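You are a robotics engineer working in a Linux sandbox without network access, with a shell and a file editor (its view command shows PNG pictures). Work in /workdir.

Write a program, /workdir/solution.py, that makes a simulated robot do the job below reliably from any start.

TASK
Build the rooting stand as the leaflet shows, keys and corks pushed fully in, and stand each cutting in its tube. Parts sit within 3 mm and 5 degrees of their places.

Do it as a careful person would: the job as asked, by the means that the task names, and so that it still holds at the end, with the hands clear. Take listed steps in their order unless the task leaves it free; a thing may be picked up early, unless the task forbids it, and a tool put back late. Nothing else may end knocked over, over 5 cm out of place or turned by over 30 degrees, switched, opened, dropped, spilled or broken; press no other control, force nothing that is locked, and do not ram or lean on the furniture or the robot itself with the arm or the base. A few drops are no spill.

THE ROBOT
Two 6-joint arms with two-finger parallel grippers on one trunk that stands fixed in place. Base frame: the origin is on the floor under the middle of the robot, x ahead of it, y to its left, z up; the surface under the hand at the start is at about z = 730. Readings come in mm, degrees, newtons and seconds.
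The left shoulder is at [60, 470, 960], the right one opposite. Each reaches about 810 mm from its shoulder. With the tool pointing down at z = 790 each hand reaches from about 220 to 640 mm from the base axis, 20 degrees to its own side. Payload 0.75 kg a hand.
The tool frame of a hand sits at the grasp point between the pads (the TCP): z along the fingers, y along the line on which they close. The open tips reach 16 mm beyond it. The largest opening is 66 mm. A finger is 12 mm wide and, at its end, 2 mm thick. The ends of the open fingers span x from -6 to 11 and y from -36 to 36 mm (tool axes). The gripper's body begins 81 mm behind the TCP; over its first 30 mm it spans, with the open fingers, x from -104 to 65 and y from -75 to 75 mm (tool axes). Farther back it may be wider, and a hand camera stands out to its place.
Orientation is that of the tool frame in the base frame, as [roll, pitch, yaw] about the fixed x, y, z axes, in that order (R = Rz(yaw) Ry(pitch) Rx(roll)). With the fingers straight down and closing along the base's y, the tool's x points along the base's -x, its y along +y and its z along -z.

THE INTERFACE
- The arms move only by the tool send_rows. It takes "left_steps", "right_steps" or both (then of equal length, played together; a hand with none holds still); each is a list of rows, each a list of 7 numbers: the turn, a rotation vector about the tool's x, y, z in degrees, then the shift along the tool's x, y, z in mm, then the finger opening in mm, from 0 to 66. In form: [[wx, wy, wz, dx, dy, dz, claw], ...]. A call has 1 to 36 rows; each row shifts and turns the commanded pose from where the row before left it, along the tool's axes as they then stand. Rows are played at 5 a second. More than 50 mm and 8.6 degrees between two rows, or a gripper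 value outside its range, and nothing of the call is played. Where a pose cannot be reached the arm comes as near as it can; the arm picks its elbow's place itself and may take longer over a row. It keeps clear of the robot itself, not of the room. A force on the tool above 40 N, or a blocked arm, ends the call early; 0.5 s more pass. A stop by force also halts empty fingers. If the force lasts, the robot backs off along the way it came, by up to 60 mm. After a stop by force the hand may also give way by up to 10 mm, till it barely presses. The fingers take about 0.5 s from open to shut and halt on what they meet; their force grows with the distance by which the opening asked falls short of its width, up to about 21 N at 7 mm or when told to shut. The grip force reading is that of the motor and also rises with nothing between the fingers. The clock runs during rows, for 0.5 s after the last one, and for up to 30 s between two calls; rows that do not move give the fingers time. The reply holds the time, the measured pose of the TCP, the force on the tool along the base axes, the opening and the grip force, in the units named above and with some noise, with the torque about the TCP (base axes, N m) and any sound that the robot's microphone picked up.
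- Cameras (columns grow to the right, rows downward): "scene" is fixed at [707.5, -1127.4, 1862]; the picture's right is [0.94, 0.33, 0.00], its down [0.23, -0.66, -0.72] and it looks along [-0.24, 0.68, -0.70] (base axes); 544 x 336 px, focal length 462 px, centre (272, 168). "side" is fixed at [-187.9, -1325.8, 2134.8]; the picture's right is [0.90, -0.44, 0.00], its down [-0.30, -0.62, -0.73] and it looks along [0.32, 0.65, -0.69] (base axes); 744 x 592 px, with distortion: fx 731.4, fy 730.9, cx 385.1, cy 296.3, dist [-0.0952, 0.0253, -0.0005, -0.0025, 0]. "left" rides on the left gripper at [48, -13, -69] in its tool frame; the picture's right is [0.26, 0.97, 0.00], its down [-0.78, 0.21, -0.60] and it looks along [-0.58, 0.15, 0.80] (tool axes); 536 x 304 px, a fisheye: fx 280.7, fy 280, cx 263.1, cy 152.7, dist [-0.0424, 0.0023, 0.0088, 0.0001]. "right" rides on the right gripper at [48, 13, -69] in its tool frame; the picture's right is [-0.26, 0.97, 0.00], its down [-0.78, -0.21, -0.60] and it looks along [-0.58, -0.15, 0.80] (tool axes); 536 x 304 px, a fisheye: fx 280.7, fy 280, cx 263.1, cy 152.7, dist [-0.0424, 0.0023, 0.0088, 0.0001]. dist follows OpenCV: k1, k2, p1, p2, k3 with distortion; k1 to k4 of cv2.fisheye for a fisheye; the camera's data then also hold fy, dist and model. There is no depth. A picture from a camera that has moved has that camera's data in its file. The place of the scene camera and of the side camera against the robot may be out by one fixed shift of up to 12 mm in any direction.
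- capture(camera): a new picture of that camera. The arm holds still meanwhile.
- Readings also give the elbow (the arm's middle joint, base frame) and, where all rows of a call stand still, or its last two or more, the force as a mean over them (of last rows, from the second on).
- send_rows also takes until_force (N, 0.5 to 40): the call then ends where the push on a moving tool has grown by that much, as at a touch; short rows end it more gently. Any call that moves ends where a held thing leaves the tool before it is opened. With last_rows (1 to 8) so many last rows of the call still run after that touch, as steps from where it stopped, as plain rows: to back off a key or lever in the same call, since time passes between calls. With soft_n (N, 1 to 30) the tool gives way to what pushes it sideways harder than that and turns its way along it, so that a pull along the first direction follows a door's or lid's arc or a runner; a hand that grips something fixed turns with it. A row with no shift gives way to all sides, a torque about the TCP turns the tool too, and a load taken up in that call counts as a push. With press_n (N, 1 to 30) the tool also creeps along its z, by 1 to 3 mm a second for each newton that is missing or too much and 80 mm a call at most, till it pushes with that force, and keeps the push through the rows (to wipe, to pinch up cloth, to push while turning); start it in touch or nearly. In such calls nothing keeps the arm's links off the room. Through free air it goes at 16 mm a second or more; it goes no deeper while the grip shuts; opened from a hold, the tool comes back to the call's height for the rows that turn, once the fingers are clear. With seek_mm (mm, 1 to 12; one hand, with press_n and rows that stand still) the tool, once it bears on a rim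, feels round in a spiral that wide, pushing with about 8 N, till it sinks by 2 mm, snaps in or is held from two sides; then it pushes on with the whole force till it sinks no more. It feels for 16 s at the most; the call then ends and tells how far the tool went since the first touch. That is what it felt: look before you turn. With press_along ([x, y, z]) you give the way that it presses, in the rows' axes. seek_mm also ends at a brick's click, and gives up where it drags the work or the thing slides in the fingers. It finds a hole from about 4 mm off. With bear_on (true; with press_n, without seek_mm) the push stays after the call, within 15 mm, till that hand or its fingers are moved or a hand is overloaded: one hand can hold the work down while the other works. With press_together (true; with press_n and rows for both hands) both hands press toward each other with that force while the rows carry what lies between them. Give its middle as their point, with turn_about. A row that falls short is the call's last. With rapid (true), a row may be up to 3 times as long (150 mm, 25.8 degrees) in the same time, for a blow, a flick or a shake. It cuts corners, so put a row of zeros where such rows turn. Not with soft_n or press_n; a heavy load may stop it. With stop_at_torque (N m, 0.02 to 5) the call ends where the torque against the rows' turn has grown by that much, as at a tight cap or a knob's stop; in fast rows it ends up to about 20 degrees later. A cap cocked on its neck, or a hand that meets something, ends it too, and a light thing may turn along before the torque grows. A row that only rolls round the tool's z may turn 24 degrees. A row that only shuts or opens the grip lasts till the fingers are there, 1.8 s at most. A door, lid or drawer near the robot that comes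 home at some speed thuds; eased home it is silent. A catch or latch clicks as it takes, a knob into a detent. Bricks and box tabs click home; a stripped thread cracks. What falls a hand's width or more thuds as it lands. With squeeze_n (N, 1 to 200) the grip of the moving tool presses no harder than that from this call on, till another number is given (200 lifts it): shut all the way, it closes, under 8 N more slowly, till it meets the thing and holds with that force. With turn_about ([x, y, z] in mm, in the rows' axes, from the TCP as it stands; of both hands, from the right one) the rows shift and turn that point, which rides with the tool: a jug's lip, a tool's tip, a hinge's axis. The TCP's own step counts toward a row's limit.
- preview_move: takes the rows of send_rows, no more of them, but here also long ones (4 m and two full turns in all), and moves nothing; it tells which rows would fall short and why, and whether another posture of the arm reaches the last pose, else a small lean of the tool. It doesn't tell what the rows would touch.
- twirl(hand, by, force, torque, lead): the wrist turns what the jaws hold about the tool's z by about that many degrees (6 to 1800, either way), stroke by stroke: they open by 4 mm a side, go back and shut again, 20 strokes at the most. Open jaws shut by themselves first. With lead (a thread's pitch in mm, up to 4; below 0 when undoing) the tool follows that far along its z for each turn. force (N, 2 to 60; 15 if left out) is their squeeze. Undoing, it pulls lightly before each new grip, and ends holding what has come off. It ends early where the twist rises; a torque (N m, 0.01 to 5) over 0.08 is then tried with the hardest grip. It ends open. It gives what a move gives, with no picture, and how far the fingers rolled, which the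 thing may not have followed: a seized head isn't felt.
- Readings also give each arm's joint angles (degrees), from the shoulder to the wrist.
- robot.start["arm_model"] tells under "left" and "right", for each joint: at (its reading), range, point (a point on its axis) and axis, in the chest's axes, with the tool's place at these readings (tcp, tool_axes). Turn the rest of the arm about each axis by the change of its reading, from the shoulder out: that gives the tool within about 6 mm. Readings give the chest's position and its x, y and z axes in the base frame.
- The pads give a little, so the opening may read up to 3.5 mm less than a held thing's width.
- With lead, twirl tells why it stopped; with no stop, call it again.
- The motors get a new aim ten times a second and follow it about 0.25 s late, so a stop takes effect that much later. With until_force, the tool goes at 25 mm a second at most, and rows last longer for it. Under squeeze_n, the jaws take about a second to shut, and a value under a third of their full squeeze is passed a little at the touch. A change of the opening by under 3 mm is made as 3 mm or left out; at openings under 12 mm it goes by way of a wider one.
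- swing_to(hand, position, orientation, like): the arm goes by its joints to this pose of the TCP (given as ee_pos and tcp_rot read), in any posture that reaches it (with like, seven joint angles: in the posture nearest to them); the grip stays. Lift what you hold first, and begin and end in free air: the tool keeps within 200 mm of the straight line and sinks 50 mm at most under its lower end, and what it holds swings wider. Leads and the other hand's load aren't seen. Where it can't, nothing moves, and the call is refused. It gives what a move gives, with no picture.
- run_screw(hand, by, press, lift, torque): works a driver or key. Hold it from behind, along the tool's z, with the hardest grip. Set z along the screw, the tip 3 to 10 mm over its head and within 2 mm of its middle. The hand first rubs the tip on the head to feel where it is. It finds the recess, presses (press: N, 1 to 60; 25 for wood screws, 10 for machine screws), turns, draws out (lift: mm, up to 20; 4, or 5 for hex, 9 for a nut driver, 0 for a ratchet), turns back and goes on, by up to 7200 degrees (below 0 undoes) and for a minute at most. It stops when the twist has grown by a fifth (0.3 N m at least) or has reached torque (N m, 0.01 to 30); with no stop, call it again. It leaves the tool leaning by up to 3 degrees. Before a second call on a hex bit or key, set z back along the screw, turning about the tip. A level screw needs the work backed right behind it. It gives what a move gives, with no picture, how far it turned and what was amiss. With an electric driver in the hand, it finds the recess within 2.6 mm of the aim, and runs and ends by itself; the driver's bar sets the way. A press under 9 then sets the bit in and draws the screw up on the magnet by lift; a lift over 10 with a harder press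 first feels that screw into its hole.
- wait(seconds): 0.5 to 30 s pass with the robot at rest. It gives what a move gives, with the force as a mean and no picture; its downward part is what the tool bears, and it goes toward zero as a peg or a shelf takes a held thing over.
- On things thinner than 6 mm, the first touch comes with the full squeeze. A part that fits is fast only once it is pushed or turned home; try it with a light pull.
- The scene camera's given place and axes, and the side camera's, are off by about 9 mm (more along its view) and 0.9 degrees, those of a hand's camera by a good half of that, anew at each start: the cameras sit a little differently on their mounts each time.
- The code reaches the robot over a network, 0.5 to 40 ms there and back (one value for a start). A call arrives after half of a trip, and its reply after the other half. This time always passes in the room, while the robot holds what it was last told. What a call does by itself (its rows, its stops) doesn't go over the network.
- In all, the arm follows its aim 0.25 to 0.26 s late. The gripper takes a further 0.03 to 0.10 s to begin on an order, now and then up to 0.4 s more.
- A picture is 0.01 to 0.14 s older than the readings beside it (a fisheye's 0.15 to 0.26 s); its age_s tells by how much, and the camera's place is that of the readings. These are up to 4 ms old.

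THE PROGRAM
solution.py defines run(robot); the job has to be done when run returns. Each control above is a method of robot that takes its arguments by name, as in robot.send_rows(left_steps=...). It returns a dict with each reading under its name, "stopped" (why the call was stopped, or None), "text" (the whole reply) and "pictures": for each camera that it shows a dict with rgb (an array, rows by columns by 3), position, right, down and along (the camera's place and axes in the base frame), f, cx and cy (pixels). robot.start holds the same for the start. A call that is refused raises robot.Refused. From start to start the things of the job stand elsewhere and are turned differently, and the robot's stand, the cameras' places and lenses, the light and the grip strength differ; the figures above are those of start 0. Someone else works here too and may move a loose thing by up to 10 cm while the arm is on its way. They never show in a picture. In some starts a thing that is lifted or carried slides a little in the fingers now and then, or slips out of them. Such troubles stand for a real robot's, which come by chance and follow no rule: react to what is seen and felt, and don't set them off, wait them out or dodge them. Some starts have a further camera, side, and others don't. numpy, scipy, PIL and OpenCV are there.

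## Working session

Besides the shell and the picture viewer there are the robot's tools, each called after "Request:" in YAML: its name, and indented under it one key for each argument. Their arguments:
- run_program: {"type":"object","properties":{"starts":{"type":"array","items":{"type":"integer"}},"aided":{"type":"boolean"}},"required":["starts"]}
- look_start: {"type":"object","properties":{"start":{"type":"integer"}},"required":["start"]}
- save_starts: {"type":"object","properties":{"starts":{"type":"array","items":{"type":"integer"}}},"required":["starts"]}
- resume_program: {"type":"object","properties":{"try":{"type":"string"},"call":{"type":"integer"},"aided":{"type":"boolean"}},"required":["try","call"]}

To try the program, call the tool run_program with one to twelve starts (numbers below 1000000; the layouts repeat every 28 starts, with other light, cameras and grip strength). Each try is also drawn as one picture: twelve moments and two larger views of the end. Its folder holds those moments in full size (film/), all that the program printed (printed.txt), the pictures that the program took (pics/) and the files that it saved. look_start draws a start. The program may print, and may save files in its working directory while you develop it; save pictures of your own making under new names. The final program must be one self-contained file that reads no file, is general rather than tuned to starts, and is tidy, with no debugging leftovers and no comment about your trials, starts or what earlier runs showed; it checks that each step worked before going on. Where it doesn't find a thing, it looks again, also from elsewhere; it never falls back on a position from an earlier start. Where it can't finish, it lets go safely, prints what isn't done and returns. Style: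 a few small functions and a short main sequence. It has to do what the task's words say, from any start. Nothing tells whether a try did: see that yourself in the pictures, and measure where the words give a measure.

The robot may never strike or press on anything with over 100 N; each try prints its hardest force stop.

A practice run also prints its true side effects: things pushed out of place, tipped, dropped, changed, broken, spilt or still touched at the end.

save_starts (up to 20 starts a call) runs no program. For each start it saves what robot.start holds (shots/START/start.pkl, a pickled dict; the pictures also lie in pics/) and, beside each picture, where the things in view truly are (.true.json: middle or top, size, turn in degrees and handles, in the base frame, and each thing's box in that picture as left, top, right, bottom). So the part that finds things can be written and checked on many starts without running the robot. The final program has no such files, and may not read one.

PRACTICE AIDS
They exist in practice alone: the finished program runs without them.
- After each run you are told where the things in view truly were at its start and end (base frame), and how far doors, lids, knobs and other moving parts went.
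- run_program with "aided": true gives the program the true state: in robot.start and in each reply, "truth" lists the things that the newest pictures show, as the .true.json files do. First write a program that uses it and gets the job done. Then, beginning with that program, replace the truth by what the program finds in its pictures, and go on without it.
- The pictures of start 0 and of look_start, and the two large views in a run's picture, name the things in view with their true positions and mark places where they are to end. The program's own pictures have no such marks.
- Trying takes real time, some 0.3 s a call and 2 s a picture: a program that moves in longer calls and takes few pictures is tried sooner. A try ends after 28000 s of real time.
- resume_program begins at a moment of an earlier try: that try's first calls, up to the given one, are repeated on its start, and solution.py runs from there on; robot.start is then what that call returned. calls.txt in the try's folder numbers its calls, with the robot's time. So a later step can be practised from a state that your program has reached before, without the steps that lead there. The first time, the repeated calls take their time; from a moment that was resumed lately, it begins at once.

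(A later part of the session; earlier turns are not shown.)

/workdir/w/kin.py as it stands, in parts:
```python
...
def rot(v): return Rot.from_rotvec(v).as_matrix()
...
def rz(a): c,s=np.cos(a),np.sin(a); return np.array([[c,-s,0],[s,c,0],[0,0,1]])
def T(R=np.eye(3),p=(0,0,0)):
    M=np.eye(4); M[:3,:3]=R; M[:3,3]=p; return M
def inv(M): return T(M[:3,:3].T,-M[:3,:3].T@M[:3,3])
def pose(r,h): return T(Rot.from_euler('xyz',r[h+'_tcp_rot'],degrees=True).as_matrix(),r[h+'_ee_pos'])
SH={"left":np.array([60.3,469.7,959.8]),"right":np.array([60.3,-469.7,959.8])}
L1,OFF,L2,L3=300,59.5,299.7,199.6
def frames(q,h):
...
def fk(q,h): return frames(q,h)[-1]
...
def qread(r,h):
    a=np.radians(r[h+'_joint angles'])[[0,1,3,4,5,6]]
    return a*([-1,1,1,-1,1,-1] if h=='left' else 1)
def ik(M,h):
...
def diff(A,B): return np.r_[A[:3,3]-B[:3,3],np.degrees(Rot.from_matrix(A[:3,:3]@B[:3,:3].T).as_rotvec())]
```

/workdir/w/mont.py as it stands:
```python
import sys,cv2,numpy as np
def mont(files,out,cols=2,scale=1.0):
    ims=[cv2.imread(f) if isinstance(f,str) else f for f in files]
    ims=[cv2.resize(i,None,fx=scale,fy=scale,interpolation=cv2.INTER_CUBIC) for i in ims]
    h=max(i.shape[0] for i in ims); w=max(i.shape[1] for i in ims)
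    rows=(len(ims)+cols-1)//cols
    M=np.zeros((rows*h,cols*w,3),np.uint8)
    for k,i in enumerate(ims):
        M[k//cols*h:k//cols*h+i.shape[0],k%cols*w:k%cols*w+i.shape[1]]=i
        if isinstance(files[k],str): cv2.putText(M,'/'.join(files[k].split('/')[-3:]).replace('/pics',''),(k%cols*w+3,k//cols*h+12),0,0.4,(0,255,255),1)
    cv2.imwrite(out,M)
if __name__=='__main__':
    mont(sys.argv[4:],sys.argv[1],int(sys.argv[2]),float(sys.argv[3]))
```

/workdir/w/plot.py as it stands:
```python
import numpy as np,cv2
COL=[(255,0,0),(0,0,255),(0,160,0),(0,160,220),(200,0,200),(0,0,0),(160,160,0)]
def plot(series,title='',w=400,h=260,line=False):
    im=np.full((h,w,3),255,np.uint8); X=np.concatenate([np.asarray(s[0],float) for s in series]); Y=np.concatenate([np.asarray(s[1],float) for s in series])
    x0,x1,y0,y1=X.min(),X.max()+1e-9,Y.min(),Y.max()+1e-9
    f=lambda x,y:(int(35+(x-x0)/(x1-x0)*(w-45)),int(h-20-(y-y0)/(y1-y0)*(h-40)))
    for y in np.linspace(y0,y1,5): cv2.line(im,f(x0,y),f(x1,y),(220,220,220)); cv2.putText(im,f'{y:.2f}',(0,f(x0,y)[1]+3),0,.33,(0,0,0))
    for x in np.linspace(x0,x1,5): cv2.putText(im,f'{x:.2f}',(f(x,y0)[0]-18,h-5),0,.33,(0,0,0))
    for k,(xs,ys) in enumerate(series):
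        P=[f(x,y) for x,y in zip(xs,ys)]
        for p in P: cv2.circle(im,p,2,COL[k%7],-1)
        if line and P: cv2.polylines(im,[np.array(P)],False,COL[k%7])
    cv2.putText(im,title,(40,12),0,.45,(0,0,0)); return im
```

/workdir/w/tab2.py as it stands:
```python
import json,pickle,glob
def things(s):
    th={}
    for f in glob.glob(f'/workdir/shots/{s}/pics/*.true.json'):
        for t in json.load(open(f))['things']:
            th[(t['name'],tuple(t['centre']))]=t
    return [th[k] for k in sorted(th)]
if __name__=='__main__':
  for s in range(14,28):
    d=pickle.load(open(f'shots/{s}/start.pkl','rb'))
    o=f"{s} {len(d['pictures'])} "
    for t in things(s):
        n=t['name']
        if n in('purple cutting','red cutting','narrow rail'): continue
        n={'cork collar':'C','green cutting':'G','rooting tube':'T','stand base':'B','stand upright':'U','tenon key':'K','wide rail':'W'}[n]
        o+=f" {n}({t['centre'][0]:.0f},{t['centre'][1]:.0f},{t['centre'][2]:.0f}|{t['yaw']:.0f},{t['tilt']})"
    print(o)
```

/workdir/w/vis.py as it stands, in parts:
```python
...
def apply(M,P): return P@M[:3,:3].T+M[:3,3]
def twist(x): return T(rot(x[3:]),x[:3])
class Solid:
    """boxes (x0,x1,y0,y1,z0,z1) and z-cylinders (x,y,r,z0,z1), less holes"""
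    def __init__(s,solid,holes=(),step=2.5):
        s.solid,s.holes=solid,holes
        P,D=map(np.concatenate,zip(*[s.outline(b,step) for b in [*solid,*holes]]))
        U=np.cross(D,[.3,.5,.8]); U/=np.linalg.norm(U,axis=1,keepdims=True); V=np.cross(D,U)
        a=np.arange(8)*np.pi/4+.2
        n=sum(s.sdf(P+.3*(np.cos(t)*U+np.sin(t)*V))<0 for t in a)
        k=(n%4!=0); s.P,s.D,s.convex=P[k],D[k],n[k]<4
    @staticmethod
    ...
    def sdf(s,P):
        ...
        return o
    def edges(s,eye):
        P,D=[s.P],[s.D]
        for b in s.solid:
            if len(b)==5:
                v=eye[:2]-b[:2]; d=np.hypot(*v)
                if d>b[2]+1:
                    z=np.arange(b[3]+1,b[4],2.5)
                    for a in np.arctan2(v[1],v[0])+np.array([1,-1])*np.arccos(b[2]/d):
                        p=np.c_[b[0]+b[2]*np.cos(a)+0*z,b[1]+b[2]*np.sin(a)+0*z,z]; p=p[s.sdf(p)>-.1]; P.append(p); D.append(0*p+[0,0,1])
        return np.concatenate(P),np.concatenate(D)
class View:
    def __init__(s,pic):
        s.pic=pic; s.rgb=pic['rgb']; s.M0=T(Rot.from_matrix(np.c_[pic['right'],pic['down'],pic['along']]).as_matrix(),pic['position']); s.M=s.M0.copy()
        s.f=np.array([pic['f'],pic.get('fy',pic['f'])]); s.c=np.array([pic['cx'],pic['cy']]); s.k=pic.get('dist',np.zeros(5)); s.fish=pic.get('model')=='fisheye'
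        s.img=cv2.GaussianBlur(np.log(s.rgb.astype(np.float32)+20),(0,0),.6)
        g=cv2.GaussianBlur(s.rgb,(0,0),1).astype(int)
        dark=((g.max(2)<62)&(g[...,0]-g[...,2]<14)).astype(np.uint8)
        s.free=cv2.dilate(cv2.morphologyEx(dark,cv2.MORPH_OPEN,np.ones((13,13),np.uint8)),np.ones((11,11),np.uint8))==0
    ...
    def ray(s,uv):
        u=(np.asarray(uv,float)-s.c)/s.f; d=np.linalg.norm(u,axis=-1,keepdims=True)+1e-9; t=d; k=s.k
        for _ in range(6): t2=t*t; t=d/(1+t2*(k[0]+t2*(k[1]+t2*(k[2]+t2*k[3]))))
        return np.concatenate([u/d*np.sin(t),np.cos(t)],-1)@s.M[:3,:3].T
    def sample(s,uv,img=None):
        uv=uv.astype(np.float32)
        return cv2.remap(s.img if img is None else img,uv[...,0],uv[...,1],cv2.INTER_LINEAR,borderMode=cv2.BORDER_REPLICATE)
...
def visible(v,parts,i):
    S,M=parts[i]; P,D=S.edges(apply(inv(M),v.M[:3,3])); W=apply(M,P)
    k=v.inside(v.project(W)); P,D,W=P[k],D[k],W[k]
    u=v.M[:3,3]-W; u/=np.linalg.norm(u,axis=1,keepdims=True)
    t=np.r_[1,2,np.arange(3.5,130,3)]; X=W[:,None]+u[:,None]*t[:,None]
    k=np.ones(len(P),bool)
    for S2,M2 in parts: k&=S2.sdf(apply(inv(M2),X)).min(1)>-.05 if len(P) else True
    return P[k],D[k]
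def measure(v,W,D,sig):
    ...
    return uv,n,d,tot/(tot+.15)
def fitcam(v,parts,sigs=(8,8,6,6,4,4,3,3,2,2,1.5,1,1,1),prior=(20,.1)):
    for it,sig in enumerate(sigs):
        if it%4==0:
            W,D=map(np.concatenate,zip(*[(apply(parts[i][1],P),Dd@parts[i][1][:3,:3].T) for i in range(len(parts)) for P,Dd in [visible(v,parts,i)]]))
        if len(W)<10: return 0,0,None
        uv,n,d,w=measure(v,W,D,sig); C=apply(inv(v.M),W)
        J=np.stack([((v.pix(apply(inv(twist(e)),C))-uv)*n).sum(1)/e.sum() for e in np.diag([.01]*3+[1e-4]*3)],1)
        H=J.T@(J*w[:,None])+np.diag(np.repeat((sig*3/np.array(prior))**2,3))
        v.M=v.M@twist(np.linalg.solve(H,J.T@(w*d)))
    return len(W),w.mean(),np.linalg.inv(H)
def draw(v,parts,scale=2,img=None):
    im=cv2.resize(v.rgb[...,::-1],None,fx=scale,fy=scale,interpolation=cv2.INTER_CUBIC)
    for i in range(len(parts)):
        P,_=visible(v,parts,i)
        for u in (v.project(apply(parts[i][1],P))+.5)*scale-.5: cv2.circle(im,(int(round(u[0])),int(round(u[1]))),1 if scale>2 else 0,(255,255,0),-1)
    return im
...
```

View /workdir/w/a.png

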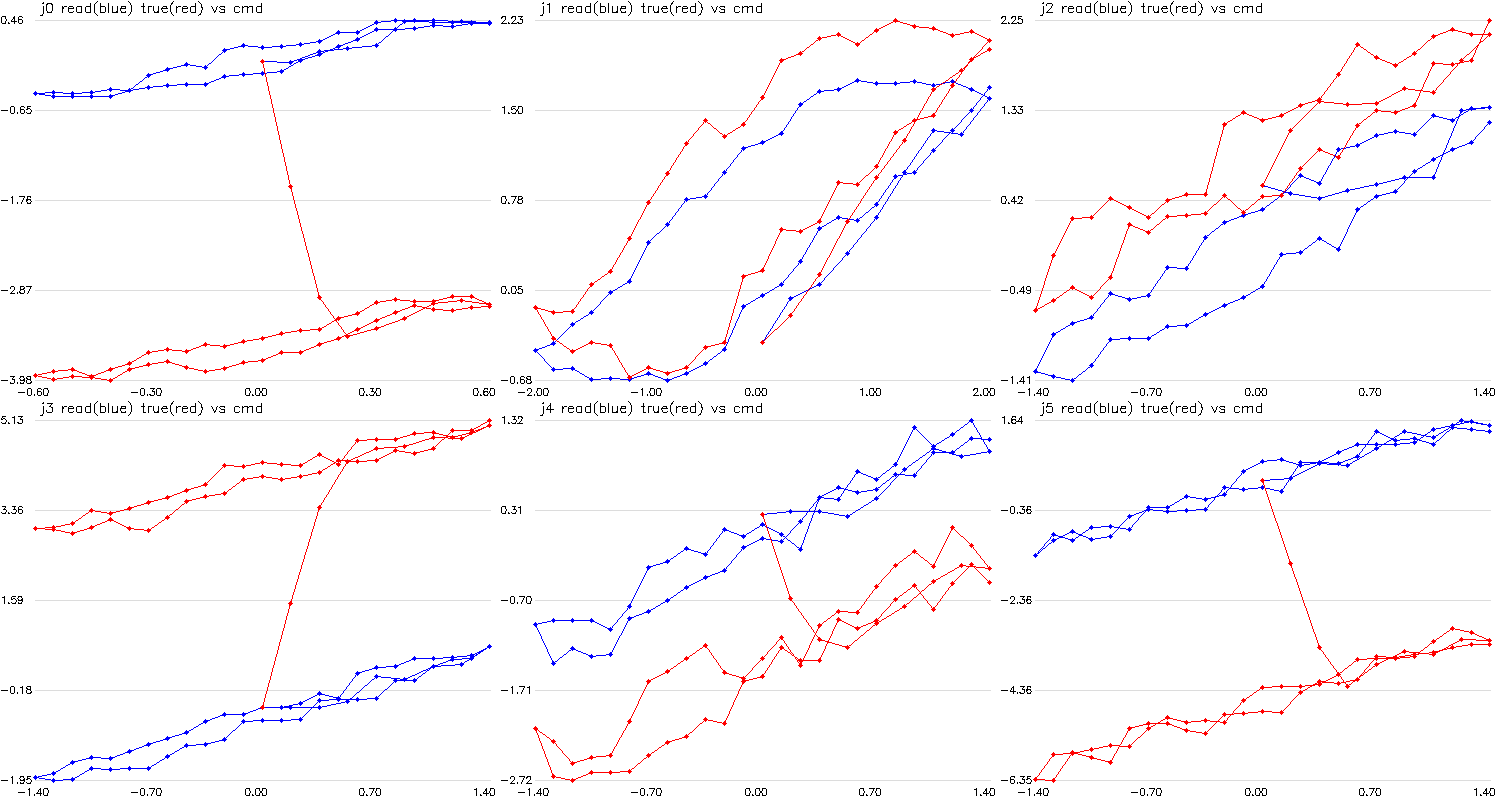

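View /workdir/w/b.png

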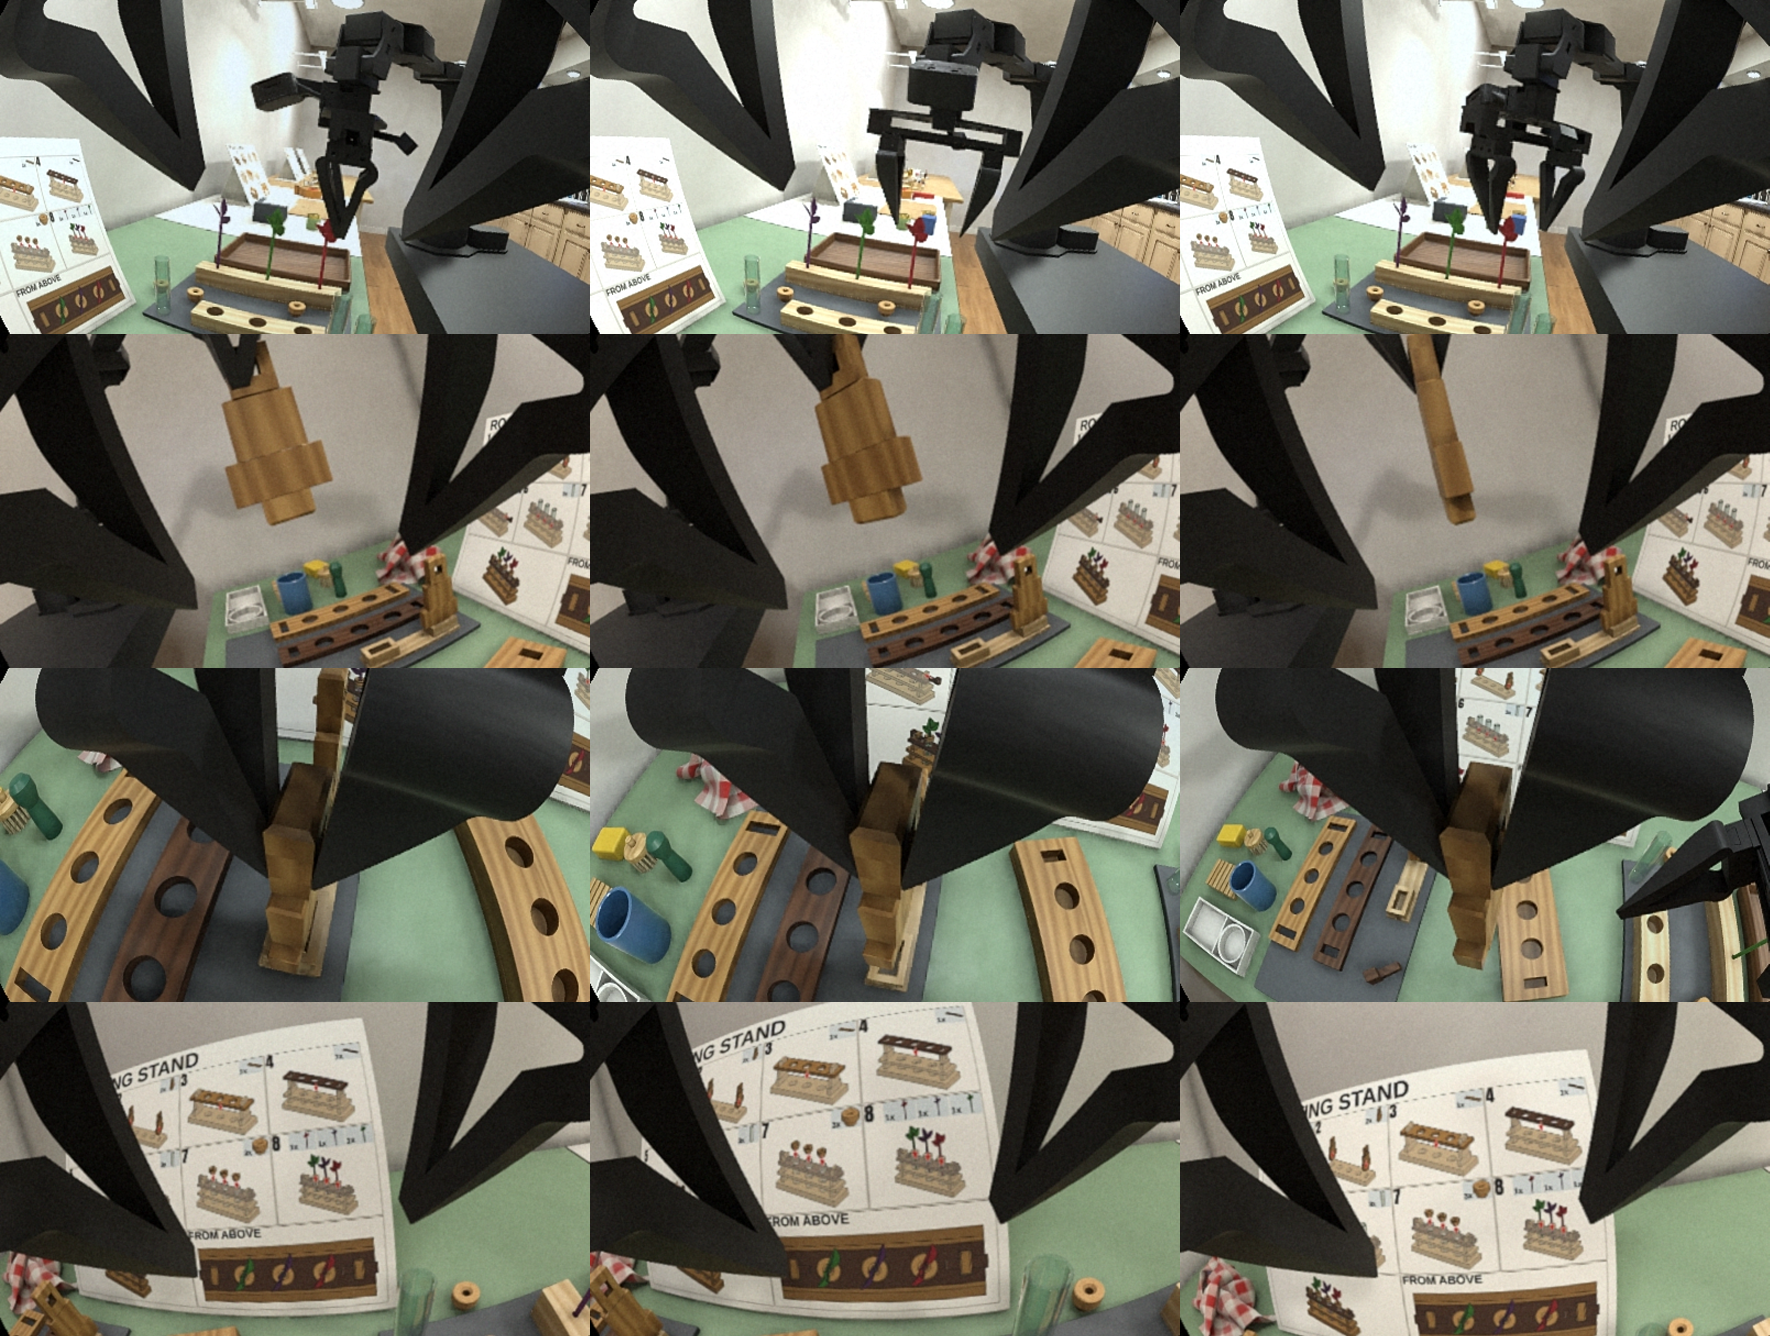

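View /workdir/w/c.png

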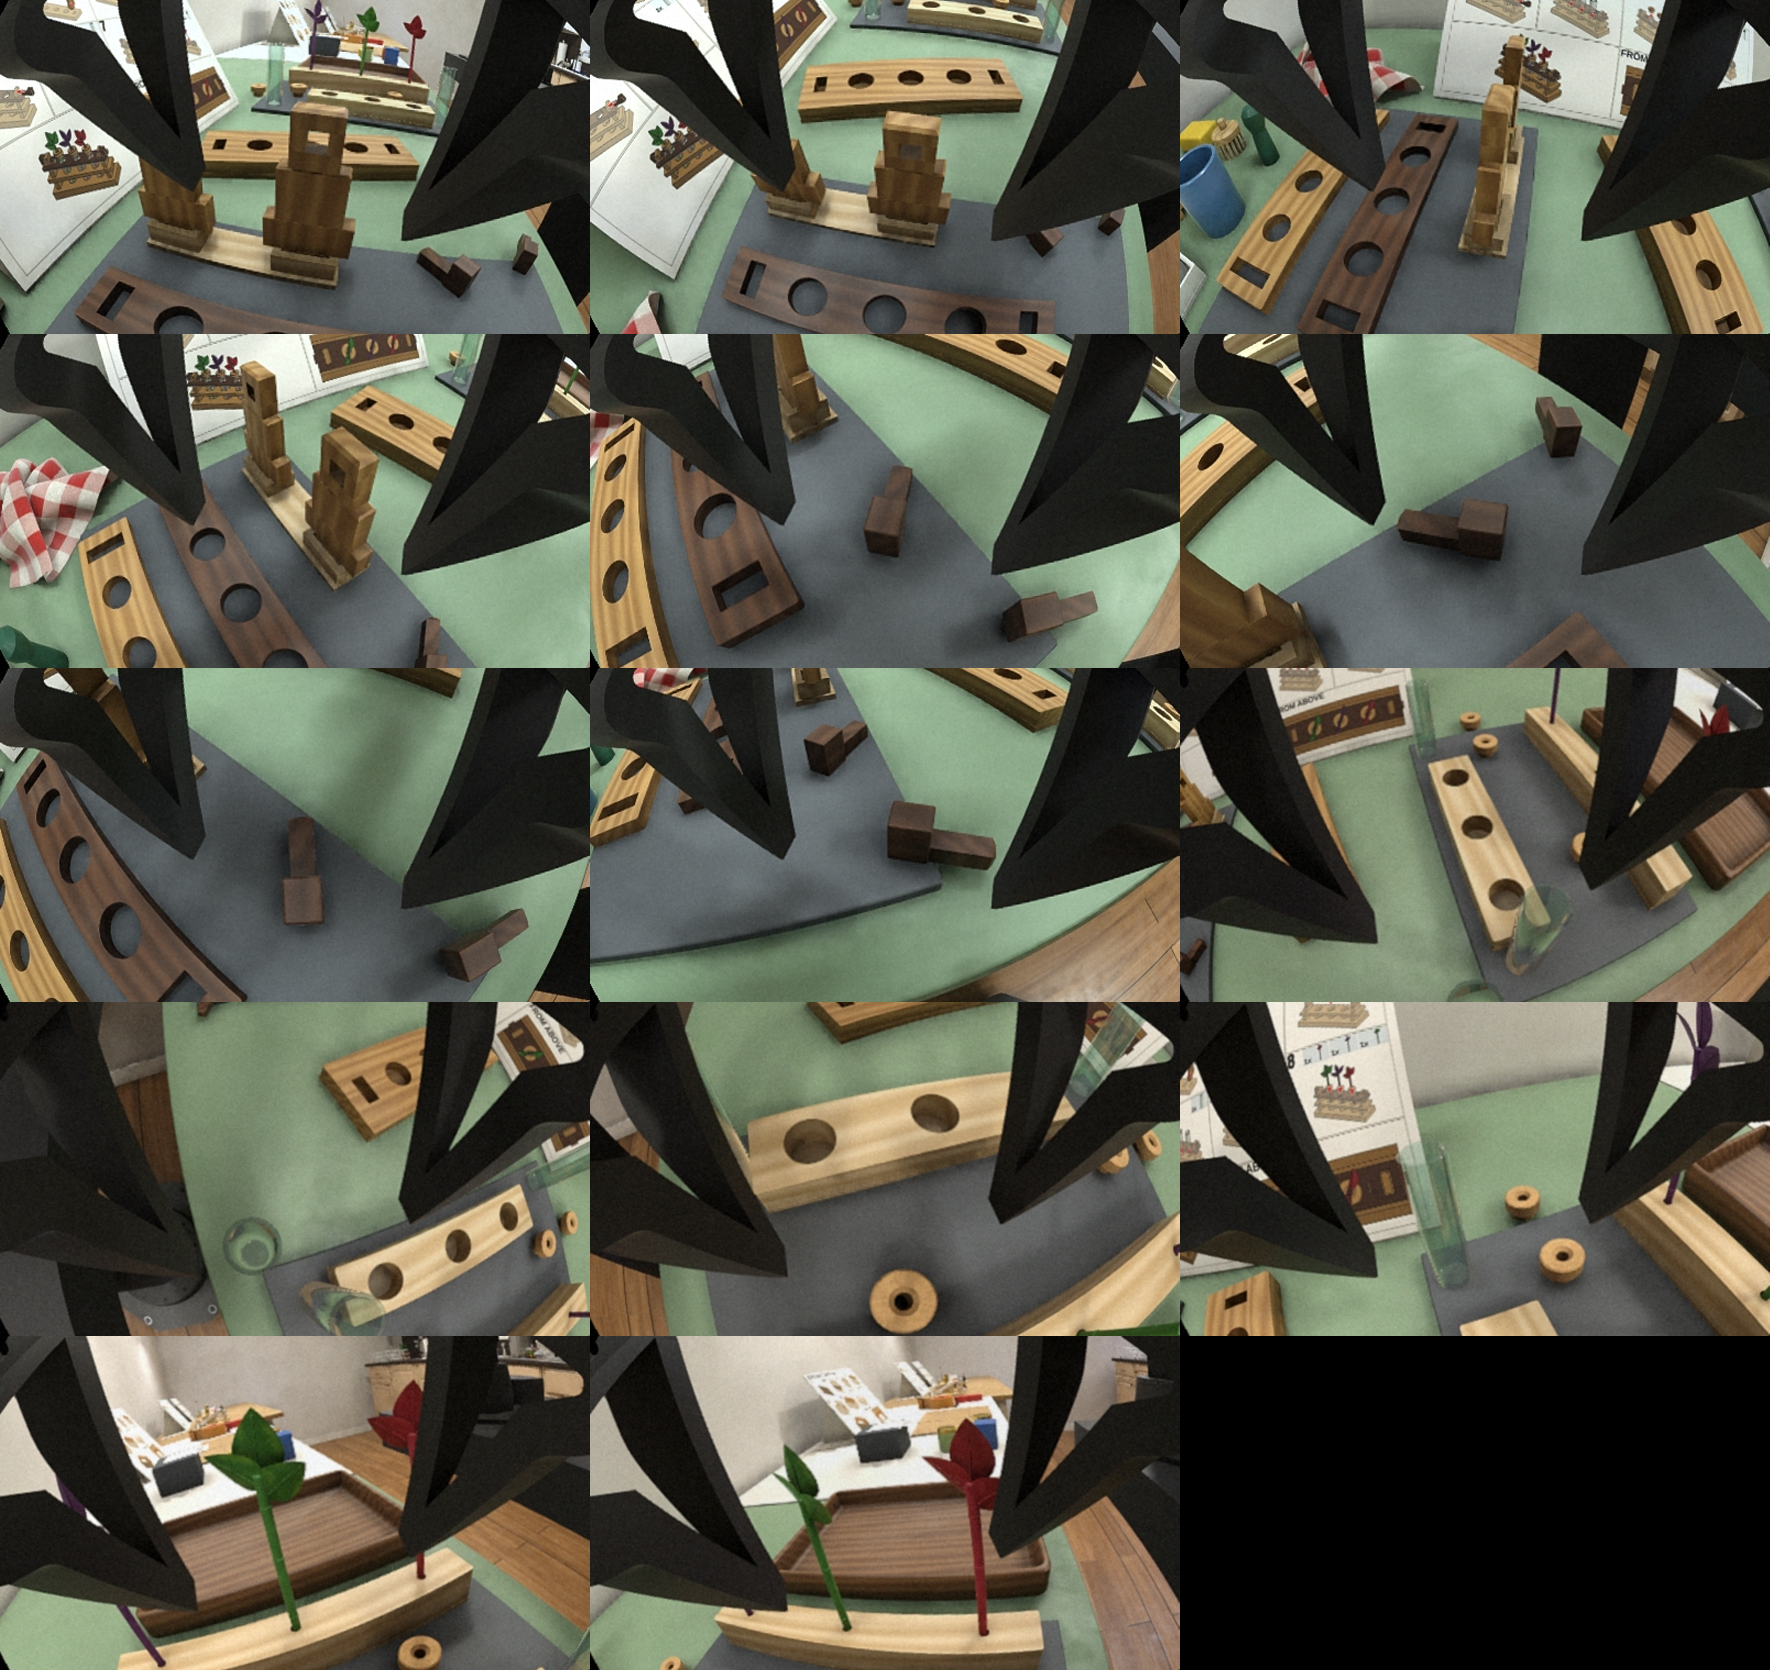

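```bash
cd /workdir
python3 - <<'E'
import sys,pickle; sys.path.insert(0,'/workdir/w')
from kin import *
np.set_printoptions(precision=2,suppress=True,linewidth=170)
L=pickle.load(open('/workdir/runs/006_start21/log.pkl','rb'))
for r in L[:29:2]: print(r['left_ee_pos'],r['left_tcp_rot'],r['right_ee_pos'],r['right_tcp_rot'],r['left_gripper_width'],r['left_gripper_force'])
L=pickle.load(open('/workdir/runs/006_start0/log.pkl','rb'))
for r in [r for r in L if r['kind']=='go' and r['tag']=='step'][8:33]: print(np.degrees(qread(r,'left')-ik(r['cmd'],'left')),np.degrees(ik(pose(r,'left'),'left')-ik(r['cmd'],'left')),r['left_contact_force'],r['left_torque'],r['time_s'])
E
```

```text
[275.6, 87.4, 1058.3] [179.2, -0.5, 179.8] [323.3, -141.2, 1014.7] [-179.3, -0.5, -179.8] 66.0 0.0
[275.4, 87.2, 1058.3] [179.2, -0.5, 179.8] [323.3, -141.2, 1014.7] [-179.3, -0.5, -179.8] 66.0 0.1
[275.4, 87.3, 1058.3] [179.2, -0.5, 179.8] [323.3, -141.2, 1014.7] [-179.3, -0.5, -179.8] 66.0 0.0
[275.2, 87.2, 1058.3] [179.2, -0.6, 179.8] [323.3, -141.2, 1014.7] [-179.3, -0.5, -179.8] 49.9 0.1
[275.2, 87.2, 1058.3] [179.2, -0.6, 179.8] [323.3, -141.2, 1014.7] [-179.3, -0.5, -179.8] 49.9 0.1
[275.5, 87.7, 1058.4] [179.1, -0.5, 179.9] [323.3, -141.2, 1014.7] [-179.3, -0.5, -179.8] 35.0 0.1
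[275.5, 87.7, 1058.4] [179.1, -0.5, 179.9] [323.3, -141.2, 1014.7] [-179.2, -0.5, -179.8] 35.0 0.0
[275.3, 87.5, 1058.5] [179.1, -0.6, 179.8] [323.3, -141.2, 1014.7] [-179.2, -0.5, -179.8] 20.0 0.1
[275.3, 87.5, 1058.6] [179.1, -0.6, 179.9] [323.2, -141.2, 1014.7] [-179.2, -0.6, -179.8] 20.0 0.0
[275.2, 87.4, 1058.6] [179.1, -0.6, 179.8] [323.2, -141.2, 1014.7] [-179.2, -0.6, -179.8] 9.9 0.1
[275.2, 87.4, 1058.6] [179.1, -0.6, 179.8] [323.2, -141.2, 1014.7] [-179.2, -0.6, -179.8] 9.9 0.0
[275.7, 87.3, 1058.6] [179.2, -0.5, 179.9] [323.2, -141.2, 1014.7] [-179.2, -0.6, -179.8] 0.0 26.0
[275.7, 87.3, 1058.6] [179.2, -0.5, 179.9] [323.2, -141.2, 1014.7] [-179.2, -0.6, -179.8] 0.0 26.0
[275.3, 87.1, 1058.6] [179.2, -0.6, 179.9] [323.2, -141.3, 1014.7] [-179.2, -0.6, -179.8] 66.0 0.0
[275.3, 87.1, 1058.6] [179.2, -0.6, 179.9] [323.6, -140.7, 1014.7] [-179.3, -0.4, -179.8] 66.0 0.1
[-0.13 -0.34 -0.08 -0.84 -0.36  0.12] [-0.17 -0.41 -0.05 -0.73 -0.44  0.11] [1.2, -0.2, 2.4] [-0.11, -0.17, 0.05] 10.4
[-0.08 -0.17  0.04 -0.82  0.06  0.44] [-0.12 -0.17  0.06 -0.78  0.04  0.32] [-4.7, 1.6, 0.6] [0.04, -0.21, -0.03] 11.1
[-0.03  0.1   0.05 -0.81 -0.02  0.45] [-0.07  0.06  0.06 -0.7  -0.01  0.35] [1.1, -0.9, 1.1] [0.15, 0.18, -0.08] 11.8
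[ 0.02  0.26  0.17 -0.69 -0.01  0.47] [-0.02  0.2   0.23 -0.6  -0.02  0.38] [-4.9, 1.8, -0.8] [0.04, -0.13, 0.0] 12.5
[ 0.07  0.43  0.19 -0.57  0.31  0.19] [ 0.06  0.4   0.15 -0.49  0.3   0.2 ] [-4.0, 1.2, -0.5] [0.1, 0.04, -0.06] 13.2
[ 0.12  0.6   0.2  -0.56  0.03  0.4 ] [ 0.1   0.55  0.3  -0.54  0.    0.29] [-2.5, 0.7, -0.4] [0.1, 0.18, -0.09] 14.0
[ 0.17  0.76  0.32 -0.54  0.04  0.52] [ 0.13  0.72  0.38 -0.44 -0.05  0.39] [-0.9, 0.6, -1.7] [0.14, 0.19, -0.08] 14.7
[ 0.02  0.93  0.34 -0.52  0.16  0.64] [ 0.05  0.91  0.39 -0.43  0.16  0.51] [-3.3, 1.5, -2.5] [0.12, 0.09, -0.09] 15.4
[ 0.07  1.    0.45 -0.81 -0.02  0.45] [ 0.11  1.    0.47 -0.82 -0.04  0.45] [1.1, 0.0, -3.1] [-0.01, 0.26, -0.05] 16.3
[ 0.02  1.16  0.17 -0.59  0.09  0.37] [ 0.05  1.15  0.24 -0.6   0.1   0.35] [3.0, -1.2, -3.9] [-0.05, 0.2, 0.01] 17.0
[-0.03  1.23  0.29 -0.67 -0.29  0.39] [ 0.05  1.22  0.43 -0.67 -0.37  0.4 ] [5.6, -1.3, -3.4] [0.12, 0.02, -0.02] 17.8
[ 0.02  1.2   0.2  -0.66  0.03  0.6 ] [ 0.08  1.14  0.35 -0.64 -0.08  0.65] [6.0, -2.4, -3.9] [0.15, 0.16, -0.1] 18.5
[ 0.07  1.26  0.32 -0.54  0.14  0.82] [ 0.12  1.24  0.32 -0.52  0.15  0.72] [0.2, -0.1, -5.8] [0.04, -0.24, 0.01] 19.2
[ 0.12  1.33  0.34 -0.52  0.16  0.64] [ 0.2   1.35  0.38 -0.54  0.13  0.61] [2.6, -0.5, -4.2] [0.1, 0.06, -0.1] 20.0
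[ 0.17  1.3   0.45 -0.51  0.28  0.35] [ 0.19  1.33  0.43 -0.42  0.32  0.23] [1.8, -0.1, -5.1] [0.11, 0.06, -0.09] 20.7
[ 0.02  1.36  0.37 -0.49  0.19  0.27] [ 0.02  1.3   0.39 -0.45  0.17  0.23] [3.2, -0.8, -3.7] [0.06, 0.16, -0.05] 21.5
[ 0.07  1.43  0.19 -0.57  0.31  0.39] [ 0.11  1.45  0.19 -0.55  0.34  0.41] [0.4, -1.1, -5.0] [0.05, -0.09, -0.01] 22.3
[ 0.12  1.5   0.2  -0.66  0.43  0.4 ] [ 0.1   1.41  0.31 -0.55  0.31  0.29] [1.0, 0.3, -4.0] [0.1, 0.06, -0.06] 23.0
[ 0.07  1.36  0.12 -0.54  0.44  0.42] [ 0.08  1.43  0.15 -0.55  0.36  0.4 ] [2.6, -0.2, -4.5] [0.08, 0.19, -0.07] 23.8
[-0.08  1.23  0.24 -0.52 -0.04  0.04] [-0.06  1.28  0.23 -0.57  0.04  0.03] [4.4, -1.2, -4.8] [0.06, 0.19, -0.02] 24.5
[-0.03  1.3   0.35 -0.61 -0.02  0.25] [-0.    1.36  0.4  -0.59 -0.1   0.2 ] [4.3, -1.9, -3.2] [0.14, 0.19, -0.01] 25.2
[ 0.02  1.36  0.27 -0.49  0.19  0.37] [ 0.02  1.37  0.28 -0.45  0.12  0.3 ] [2.7, -1.1, -4.5] [0.09, -0.01, -0.01] 26.0
[ 0.07  1.43  0.29 -0.47  0.21  0.19] [ 0.06  1.44  0.34 -0.43  0.23  0.12] [1.8, -0.9, -4.1] [0.1, 0.13, -0.07] 26.8
[ 0.12  1.4   0.3  -0.56  0.33  0.4 ] [ 0.11  1.45  0.34 -0.54  0.35  0.38] [3.6, -0.1, -4.5] [0.14, 0.11, -0.06] 27.5
[ 0.17  1.56  0.02 -0.54  0.44  0.02] [ 0.15  1.55  0.08 -0.5   0.42  0.04] [3.5, -1.2, -4.4] [0.13, 0.13, -0.1] 28.4
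```

```bash
cd /workdir; python3 - <<'E'
s=open('w/vis.py').read()
s=s.replace("        k=(n%4!=0); s.P","        B=np.array([b if len(b)==6 else (b[0]-b[2],b[0]+b[2],b[1]-b[2],b[1]+b[2],*b[3:]) for b in solid]); s.lo,s.hi=B[:,::2].min(0),B[:,1::2].max(0)\n        k=(n%4!=0); s.P")
s=s.replace("    def edges(s,eye):","""    def hides(s,P,eye):
        u=eye-P; d=np.linalg.norm(u,axis=1); u=u/d[:,None]+1e-9; a,b=(s.lo-P)/u,(s.hi-P)/u
        t0,t1=np.maximum(np.minimum(a,b).max(1),.4),np.minimum(np.maximum(a,b).min(1),d); k=t1>t0+.3
        if k.any():
            t=t0[k,None]+(t1-t0)[k,None]*np.linspace(.1,.99,14)**1.6
            k[k]=s.sdf(P[k,None]+u[k,None]*t[...,None]).min(1)<-.03
        return k
    def edges(s,eye):""")
a=s.index("    u=v.M[:3,3]-W"); b=s.index("    return P[k],D[k]")
s=s[:a]+"""    k=np.ones(len(P),bool)
    for S2,M2 in parts: k&=~S2.hides(apply(inv(M2),W),apply(inv(M2),v.M[:3,3]))
"""+s[b:]
s=s.replace("        g=cv2.GaussianBlur(s.rgb,(0,0),1)","""        gx,gy=cv2.Sobel(s.img,-1,1,0)/8,cv2.Sobel(s.img,-1,0,1)/8
        J=np.dstack([(gx*gx).sum(2),(gx*gy).sum(2),(gy*gy).sum(2)]); tr=J[...,0]+J[...,2]+.08**2
        s.dirs=cv2.GaussianBlur(np.dstack([J[...,0]-J[...,2],2*J[...,1],J[...,0]+J[...,2]])/tr[...,None],(0,0),.8)
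        g=cv2.GaussianBlur(s.rgb,(0,0),1)""")
s=s.replace("def fitcam(v,parts,sigs=(8,8,6,6,4,4,3,3,2,2,1.5,1,1,1),prior=(20,.1)):","""def shift(v,W,D,r):
    uv,n,_,_=measure(v,W,D,1); g=np.arange(-r,r+.1,1.); S=np.dstack(np.meshgrid(g,g)).reshape(-1,2)
    f=np.c_[n[:,0]**2-n[:,1]**2,2*n[:,0]*n[:,1],.5+0*n[:,0]]
    sc=np.einsum('isk,ik->s',v.sample(uv[:,None]+S,v.dirs),f)
    return S[sc.argmax()],uv.mean(0)
def fitcam(v,parts,sigs=(3,3,2,2,1.5,1.5,1,1,1,1),prior=(4,.02),r=14):""")
s=s.replace("        uv,n,d,w=measure(v,W,D,sig); C=","""        if it==0 and r:
            d,c=shift(v,W[::2],D[::2],r); v.M=T(rot(np.cross(v.ray(c+d),v.ray(c)))@v.M[:3,:3],v.M[:3,3])
        uv,n,d,w=measure(v,W,D,sig); C=""")
s=s.replace("np.diag(np.repeat((sig*3/np.array(prior))**2,3))","np.diag(np.repeat((sig/np.array(prior))**2,3))")
s+='''
def plate(w,t,s,dep=12): return Solid([(-115,115,-w/2,w/2,-t,0)],[(x,0,13.4,-dep,1) for x in(-52,0,52)]+[(x-6.5,x+6.5,-s/2,s/2,-15,1) for x in(-95,95)])
BASE,WIDE,NARROW=plate(76,20,26.6),plate(54,10,38.6),plate(44,10,26.6)
def truthparts(tr):
    out=[]
    for t in tr:
        S={'stand base':BASE,'wide rail':WIDE,'narrow rail':NARROW}.get(t['name'])
        if S: out.append((S,T(rz(np.radians(t['yaw'])),t['centre'][:2]+[t['foot_top_z'][1]])))
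    return out
'''
open('w/vis.py','w').write(s)
E
cat > w/an4.py <<'E'
import sys,pickle,time; sys.path.insert(0,'w')
from vis import *
from scipy.optimize import least_squares
np.set_printoptions(precision=2,suppress=True,linewidth=170)
def loads(q,h):
    F=frames(q,h); ax=(2,1,1,2,1,2)
    rr=lambda i,p:np.cross(p-F[i][:3,3],[0,0,-1])@F[i][:3,ax[i]]
    cg=F[5][:3,3]-110*F[5][:3,2]-10*F[5][:3,0]
    return np.array([0,rr(1,cg)+.6*rr(1,F[2][:3,3])+.5*rr(1,F[3][:3,3]),rr(2,cg)+.5*rr(2,F[3][:3,3]),rr(3,cg),rr(4,cg),rr(5,cg)])
ALL={}
for run in('005_start0','005_start5'):
  L=pickle.load(open(f'runs/{run}/log.pkl','rb')); parts=truthparts(L[0]['truth']); t0=time.time()
  for h in SH:
    D=[];pq=ik(pose(L[0],h),h); dirs=np.zeros(6)
    for a,r in zip(L,L[1:]):
        if r['kind']=='go' and r['hand']==h:
            q=ik(pose(r,h),h); dirs=np.clip(dirs+np.degrees(q-pq)/.3,-1,1); pq=q
        if r['kind']!='cap' or r['hand']!=h: continue
        v=View(r['pictures'][h]); n,w,C=fitcam(v,parts)
        if n>100: D.append((pq,inv(pose(a,h))@v.M0,v.M,C,w,dirs,n))
    ALL[run,h]=D
  print(time.time()-t0)
pickle.dump(ALL,open('w/cal.pkl','wb'))
for (run,h),D in ALL.items():
  for mode in range(4):
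    def res(x,raw=False):
        o=[]
        for q,X,M,C,w,dirs,n in D:
            dq=(mode>0)*x[6:12]+(mode>1)*x[12:18]*loads(q,h)/[1,500,400,50,50,50]+(mode>2)*x[18:24]*dirs
            P=twist(np.r_[x[24:26],0,0,0,0])@fk(q+np.radians(dq),h)@X@twist(np.r_[x[:3],np.radians(x[3:6])]); E=inv(M)@P; e=np.r_[E[:3,3],Rot.from_matrix(E[:3,:3]).as_rotvec()]
            o.append(np.r_[e[:3],np.degrees(e[3:])] if raw else np.linalg.cholesky(np.linalg.inv(C*4+np.diag([.25]*3+[4e-6]*3))).T@e)
        return np.array(o) if raw else np.r_[np.ravel(o),x[:3]/5,x[3:6]/.5,x[6:24]/2,x[24:]/.4]
    s=least_squares(res,np.zeros(26),loss='soft_l1'); e=res(s.x,True)
    print(run,h,mode,len(D),'mad',np.median(abs(e),0),'cost',s.cost.round(), 'bad',(abs(e[:,:3]).max(1)>6).sum()); 
    if mode>1: print('    ',s.x)
E
python3 w/an4.py
```

```text
4.675084114074707
4.947084903717041
005_start0 left 0 32 mad [1.32 1.48 1.   0.35 0.34 0.25] cost 145.0 bad 0
005_start0 left 1 32 mad [0.58 0.93 0.35 0.15 0.14 0.05] cost 34.0 bad 0
005_start0 left 2 32 mad [0.56 0.89 0.36 0.16 0.14 0.04] cost 32.0 bad 0
     [ 1.41  2.13  3.08 -0.51  0.12  0.06 -0.19 -0.05 -0.03  0.51 -0.58 -0.37  0.    0.09  0.05  0.1  -0.01 -0.53 -0.   -0.    0.   -0.   -0.   -0.   -1.44  0.01]
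005_start0 left 3 32 mad [0.53 0.92 0.37 0.16 0.14 0.04] cost 32.0 bad 0
     [ 1.41  2.14  3.09 -0.51  0.12  0.06 -0.19 -0.05  0.12  0.51 -0.59 -0.37 -0.    0.09 -0.09  0.11  0.01 -0.3  -0.   -0.01 -0.01  0.    0.   -0.02 -1.46  0.01]
005_start0 right 0 32 mad [5.46 6.3  2.9  1.19 0.8  0.43] cost 180.0 bad 23
005_start0 right 1 32 mad [3.07 5.49 3.4  0.73 0.51 0.27] cost 127.0 bad 20
005_start0 right 2 32 mad [3.11 5.54 3.32 0.75 0.53 0.25] cost 126.0 bad 19
     [ 6.49 -2.73 -1.33 -0.12 -0.24 -0.41 -0.43  0.23 -0.61  0.84 -0.11 -2.87  0.   -0.03  0.55 -0.12 -0.23  0.01  0.   -0.    0.   -0.   -0.   -0.    0.23  0.03]
005_start0 right 3 32 mad [3.16 5.61 3.62 0.78 0.51 0.24] cost 123.0 bad 20
     [ 6.42 -2.67 -1.63 -0.12 -0.23 -0.4  -0.43  0.61 -0.38  0.84 -0.09 -2.88  0.   -0.24  0.3  -0.2  -0.28 -0.15 -0.02  0.07  0.   -0.05 -0.02  0.04  0.2  -0.01]
005_start5 left 0 32 mad [8.21 7.5  4.76 2.06 1.62 0.5 ] cost 856.0 bad 29
005_start5 left 1 32 mad [7.09 7.83 4.88 1.68 1.22 0.57] cost 740.0 bad 29
005_start5 left 2 32 mad [7.13 7.72 4.67 1.54 1.27 0.48] cost 716.0 bad 28
     [ -1.84  -1.62  -4.35  -1.06   0.09  -0.01   0.16   2.84   1.02   0.07  -0.77  -2.51  -0.    -0.72  -2.95  -0.35  -0.16  -6.14  -0.     0.     0.     0.     0.     0.
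 -10.87  -0.38]
005_start5 left 3 32 mad [7.16 7.42 4.13 1.47 1.2  0.45] cost 702.0 bad 27
     [ -1.87  -2.15  -3.06  -1.08   0.14   0.02   0.24   3.52   2.12   0.08  -0.73  -2.43   0.    -1.23  -4.13  -0.33   0.07  -6.5    0.06   0.18  -0.08  -0.02  -0.14  -0.08
 -12.51  -0.28]
005_start5 right 0 32 mad [3.39 3.95 2.   0.66 0.7  0.51] cost 280.0 bad 17
005_start5 right 1 32 mad [1.9  2.08 1.56 0.45 0.28 0.16] cost 100.0 bad 10
005_start5 right 2 32 mad [2.2  2.06 1.77 0.41 0.24 0.16] cost 97.0 bad 10
     [ -3.82   2.61 -11.39   0.     0.05   0.09   0.38   0.74  -0.23  -0.41  -1.83   0.18   0.    -0.    -0.26  -0.15  -0.31  -0.65   0.    -0.    -0.    -0.    -0.    -0.
  -5.51   0.59]
005_start5 right 3 32 mad [2.22 2.05 1.94 0.4  0.23 0.16] cost 93.0 bad 10
     [ -3.84   2.71 -11.53   0.02   0.08   0.11   0.41   0.52  -0.31  -0.44  -1.86   0.2    0.     0.13  -0.14  -0.22  -0.31  -0.35  -0.02  -0.08  -0.04  -0.05  -0.01  -0.02
  -5.31   0.57]
```

```bash
cd /workdir; cat > w/an5.py <<'E'
import sys,pickle,time; sys.path.insert(0,'w')
from vis import *
from mont import mont
np.set_printoptions(precision=2,suppress=True,linewidth=170)
L=pickle.load(open('runs/005_start5/log.pkl','rb')); parts=truthparts(L[0]['truth']); ims=[]
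for r in [r for r in L if r['kind']=='cap'][:6]:
    v=View(r['pictures'][r['hand']]); ims.append(draw(v,parts,1)); n,w,C=fitcam(v,parts); ims.append(draw(v,parts,1)); print(n,round(w,2),diff(v.M,v.M0))
mont(ims[:8],'w/a.png',2,1.3)
E
python3 w/an5.py
```

```text
491 0.69 [ 2.09 13.98 -8.47 -1.89 -0.21  1.42]
962 0.81 [ -6.88 -11.37  -8.89  -1.22  -3.46   2.74]
682 0.78 [ -0.07 -16.76   3.48   2.34  -1.57   3.49]
948 0.83 [-12.03  -9.55   3.76  -1.01  -1.29   4.03]
776 0.78 [ -1.99 -32.55  -3.98   1.89  -1.48   3.24]
509 0.78 [21.09 -8.54 -4.78  0.07  2.65  4.14]
```

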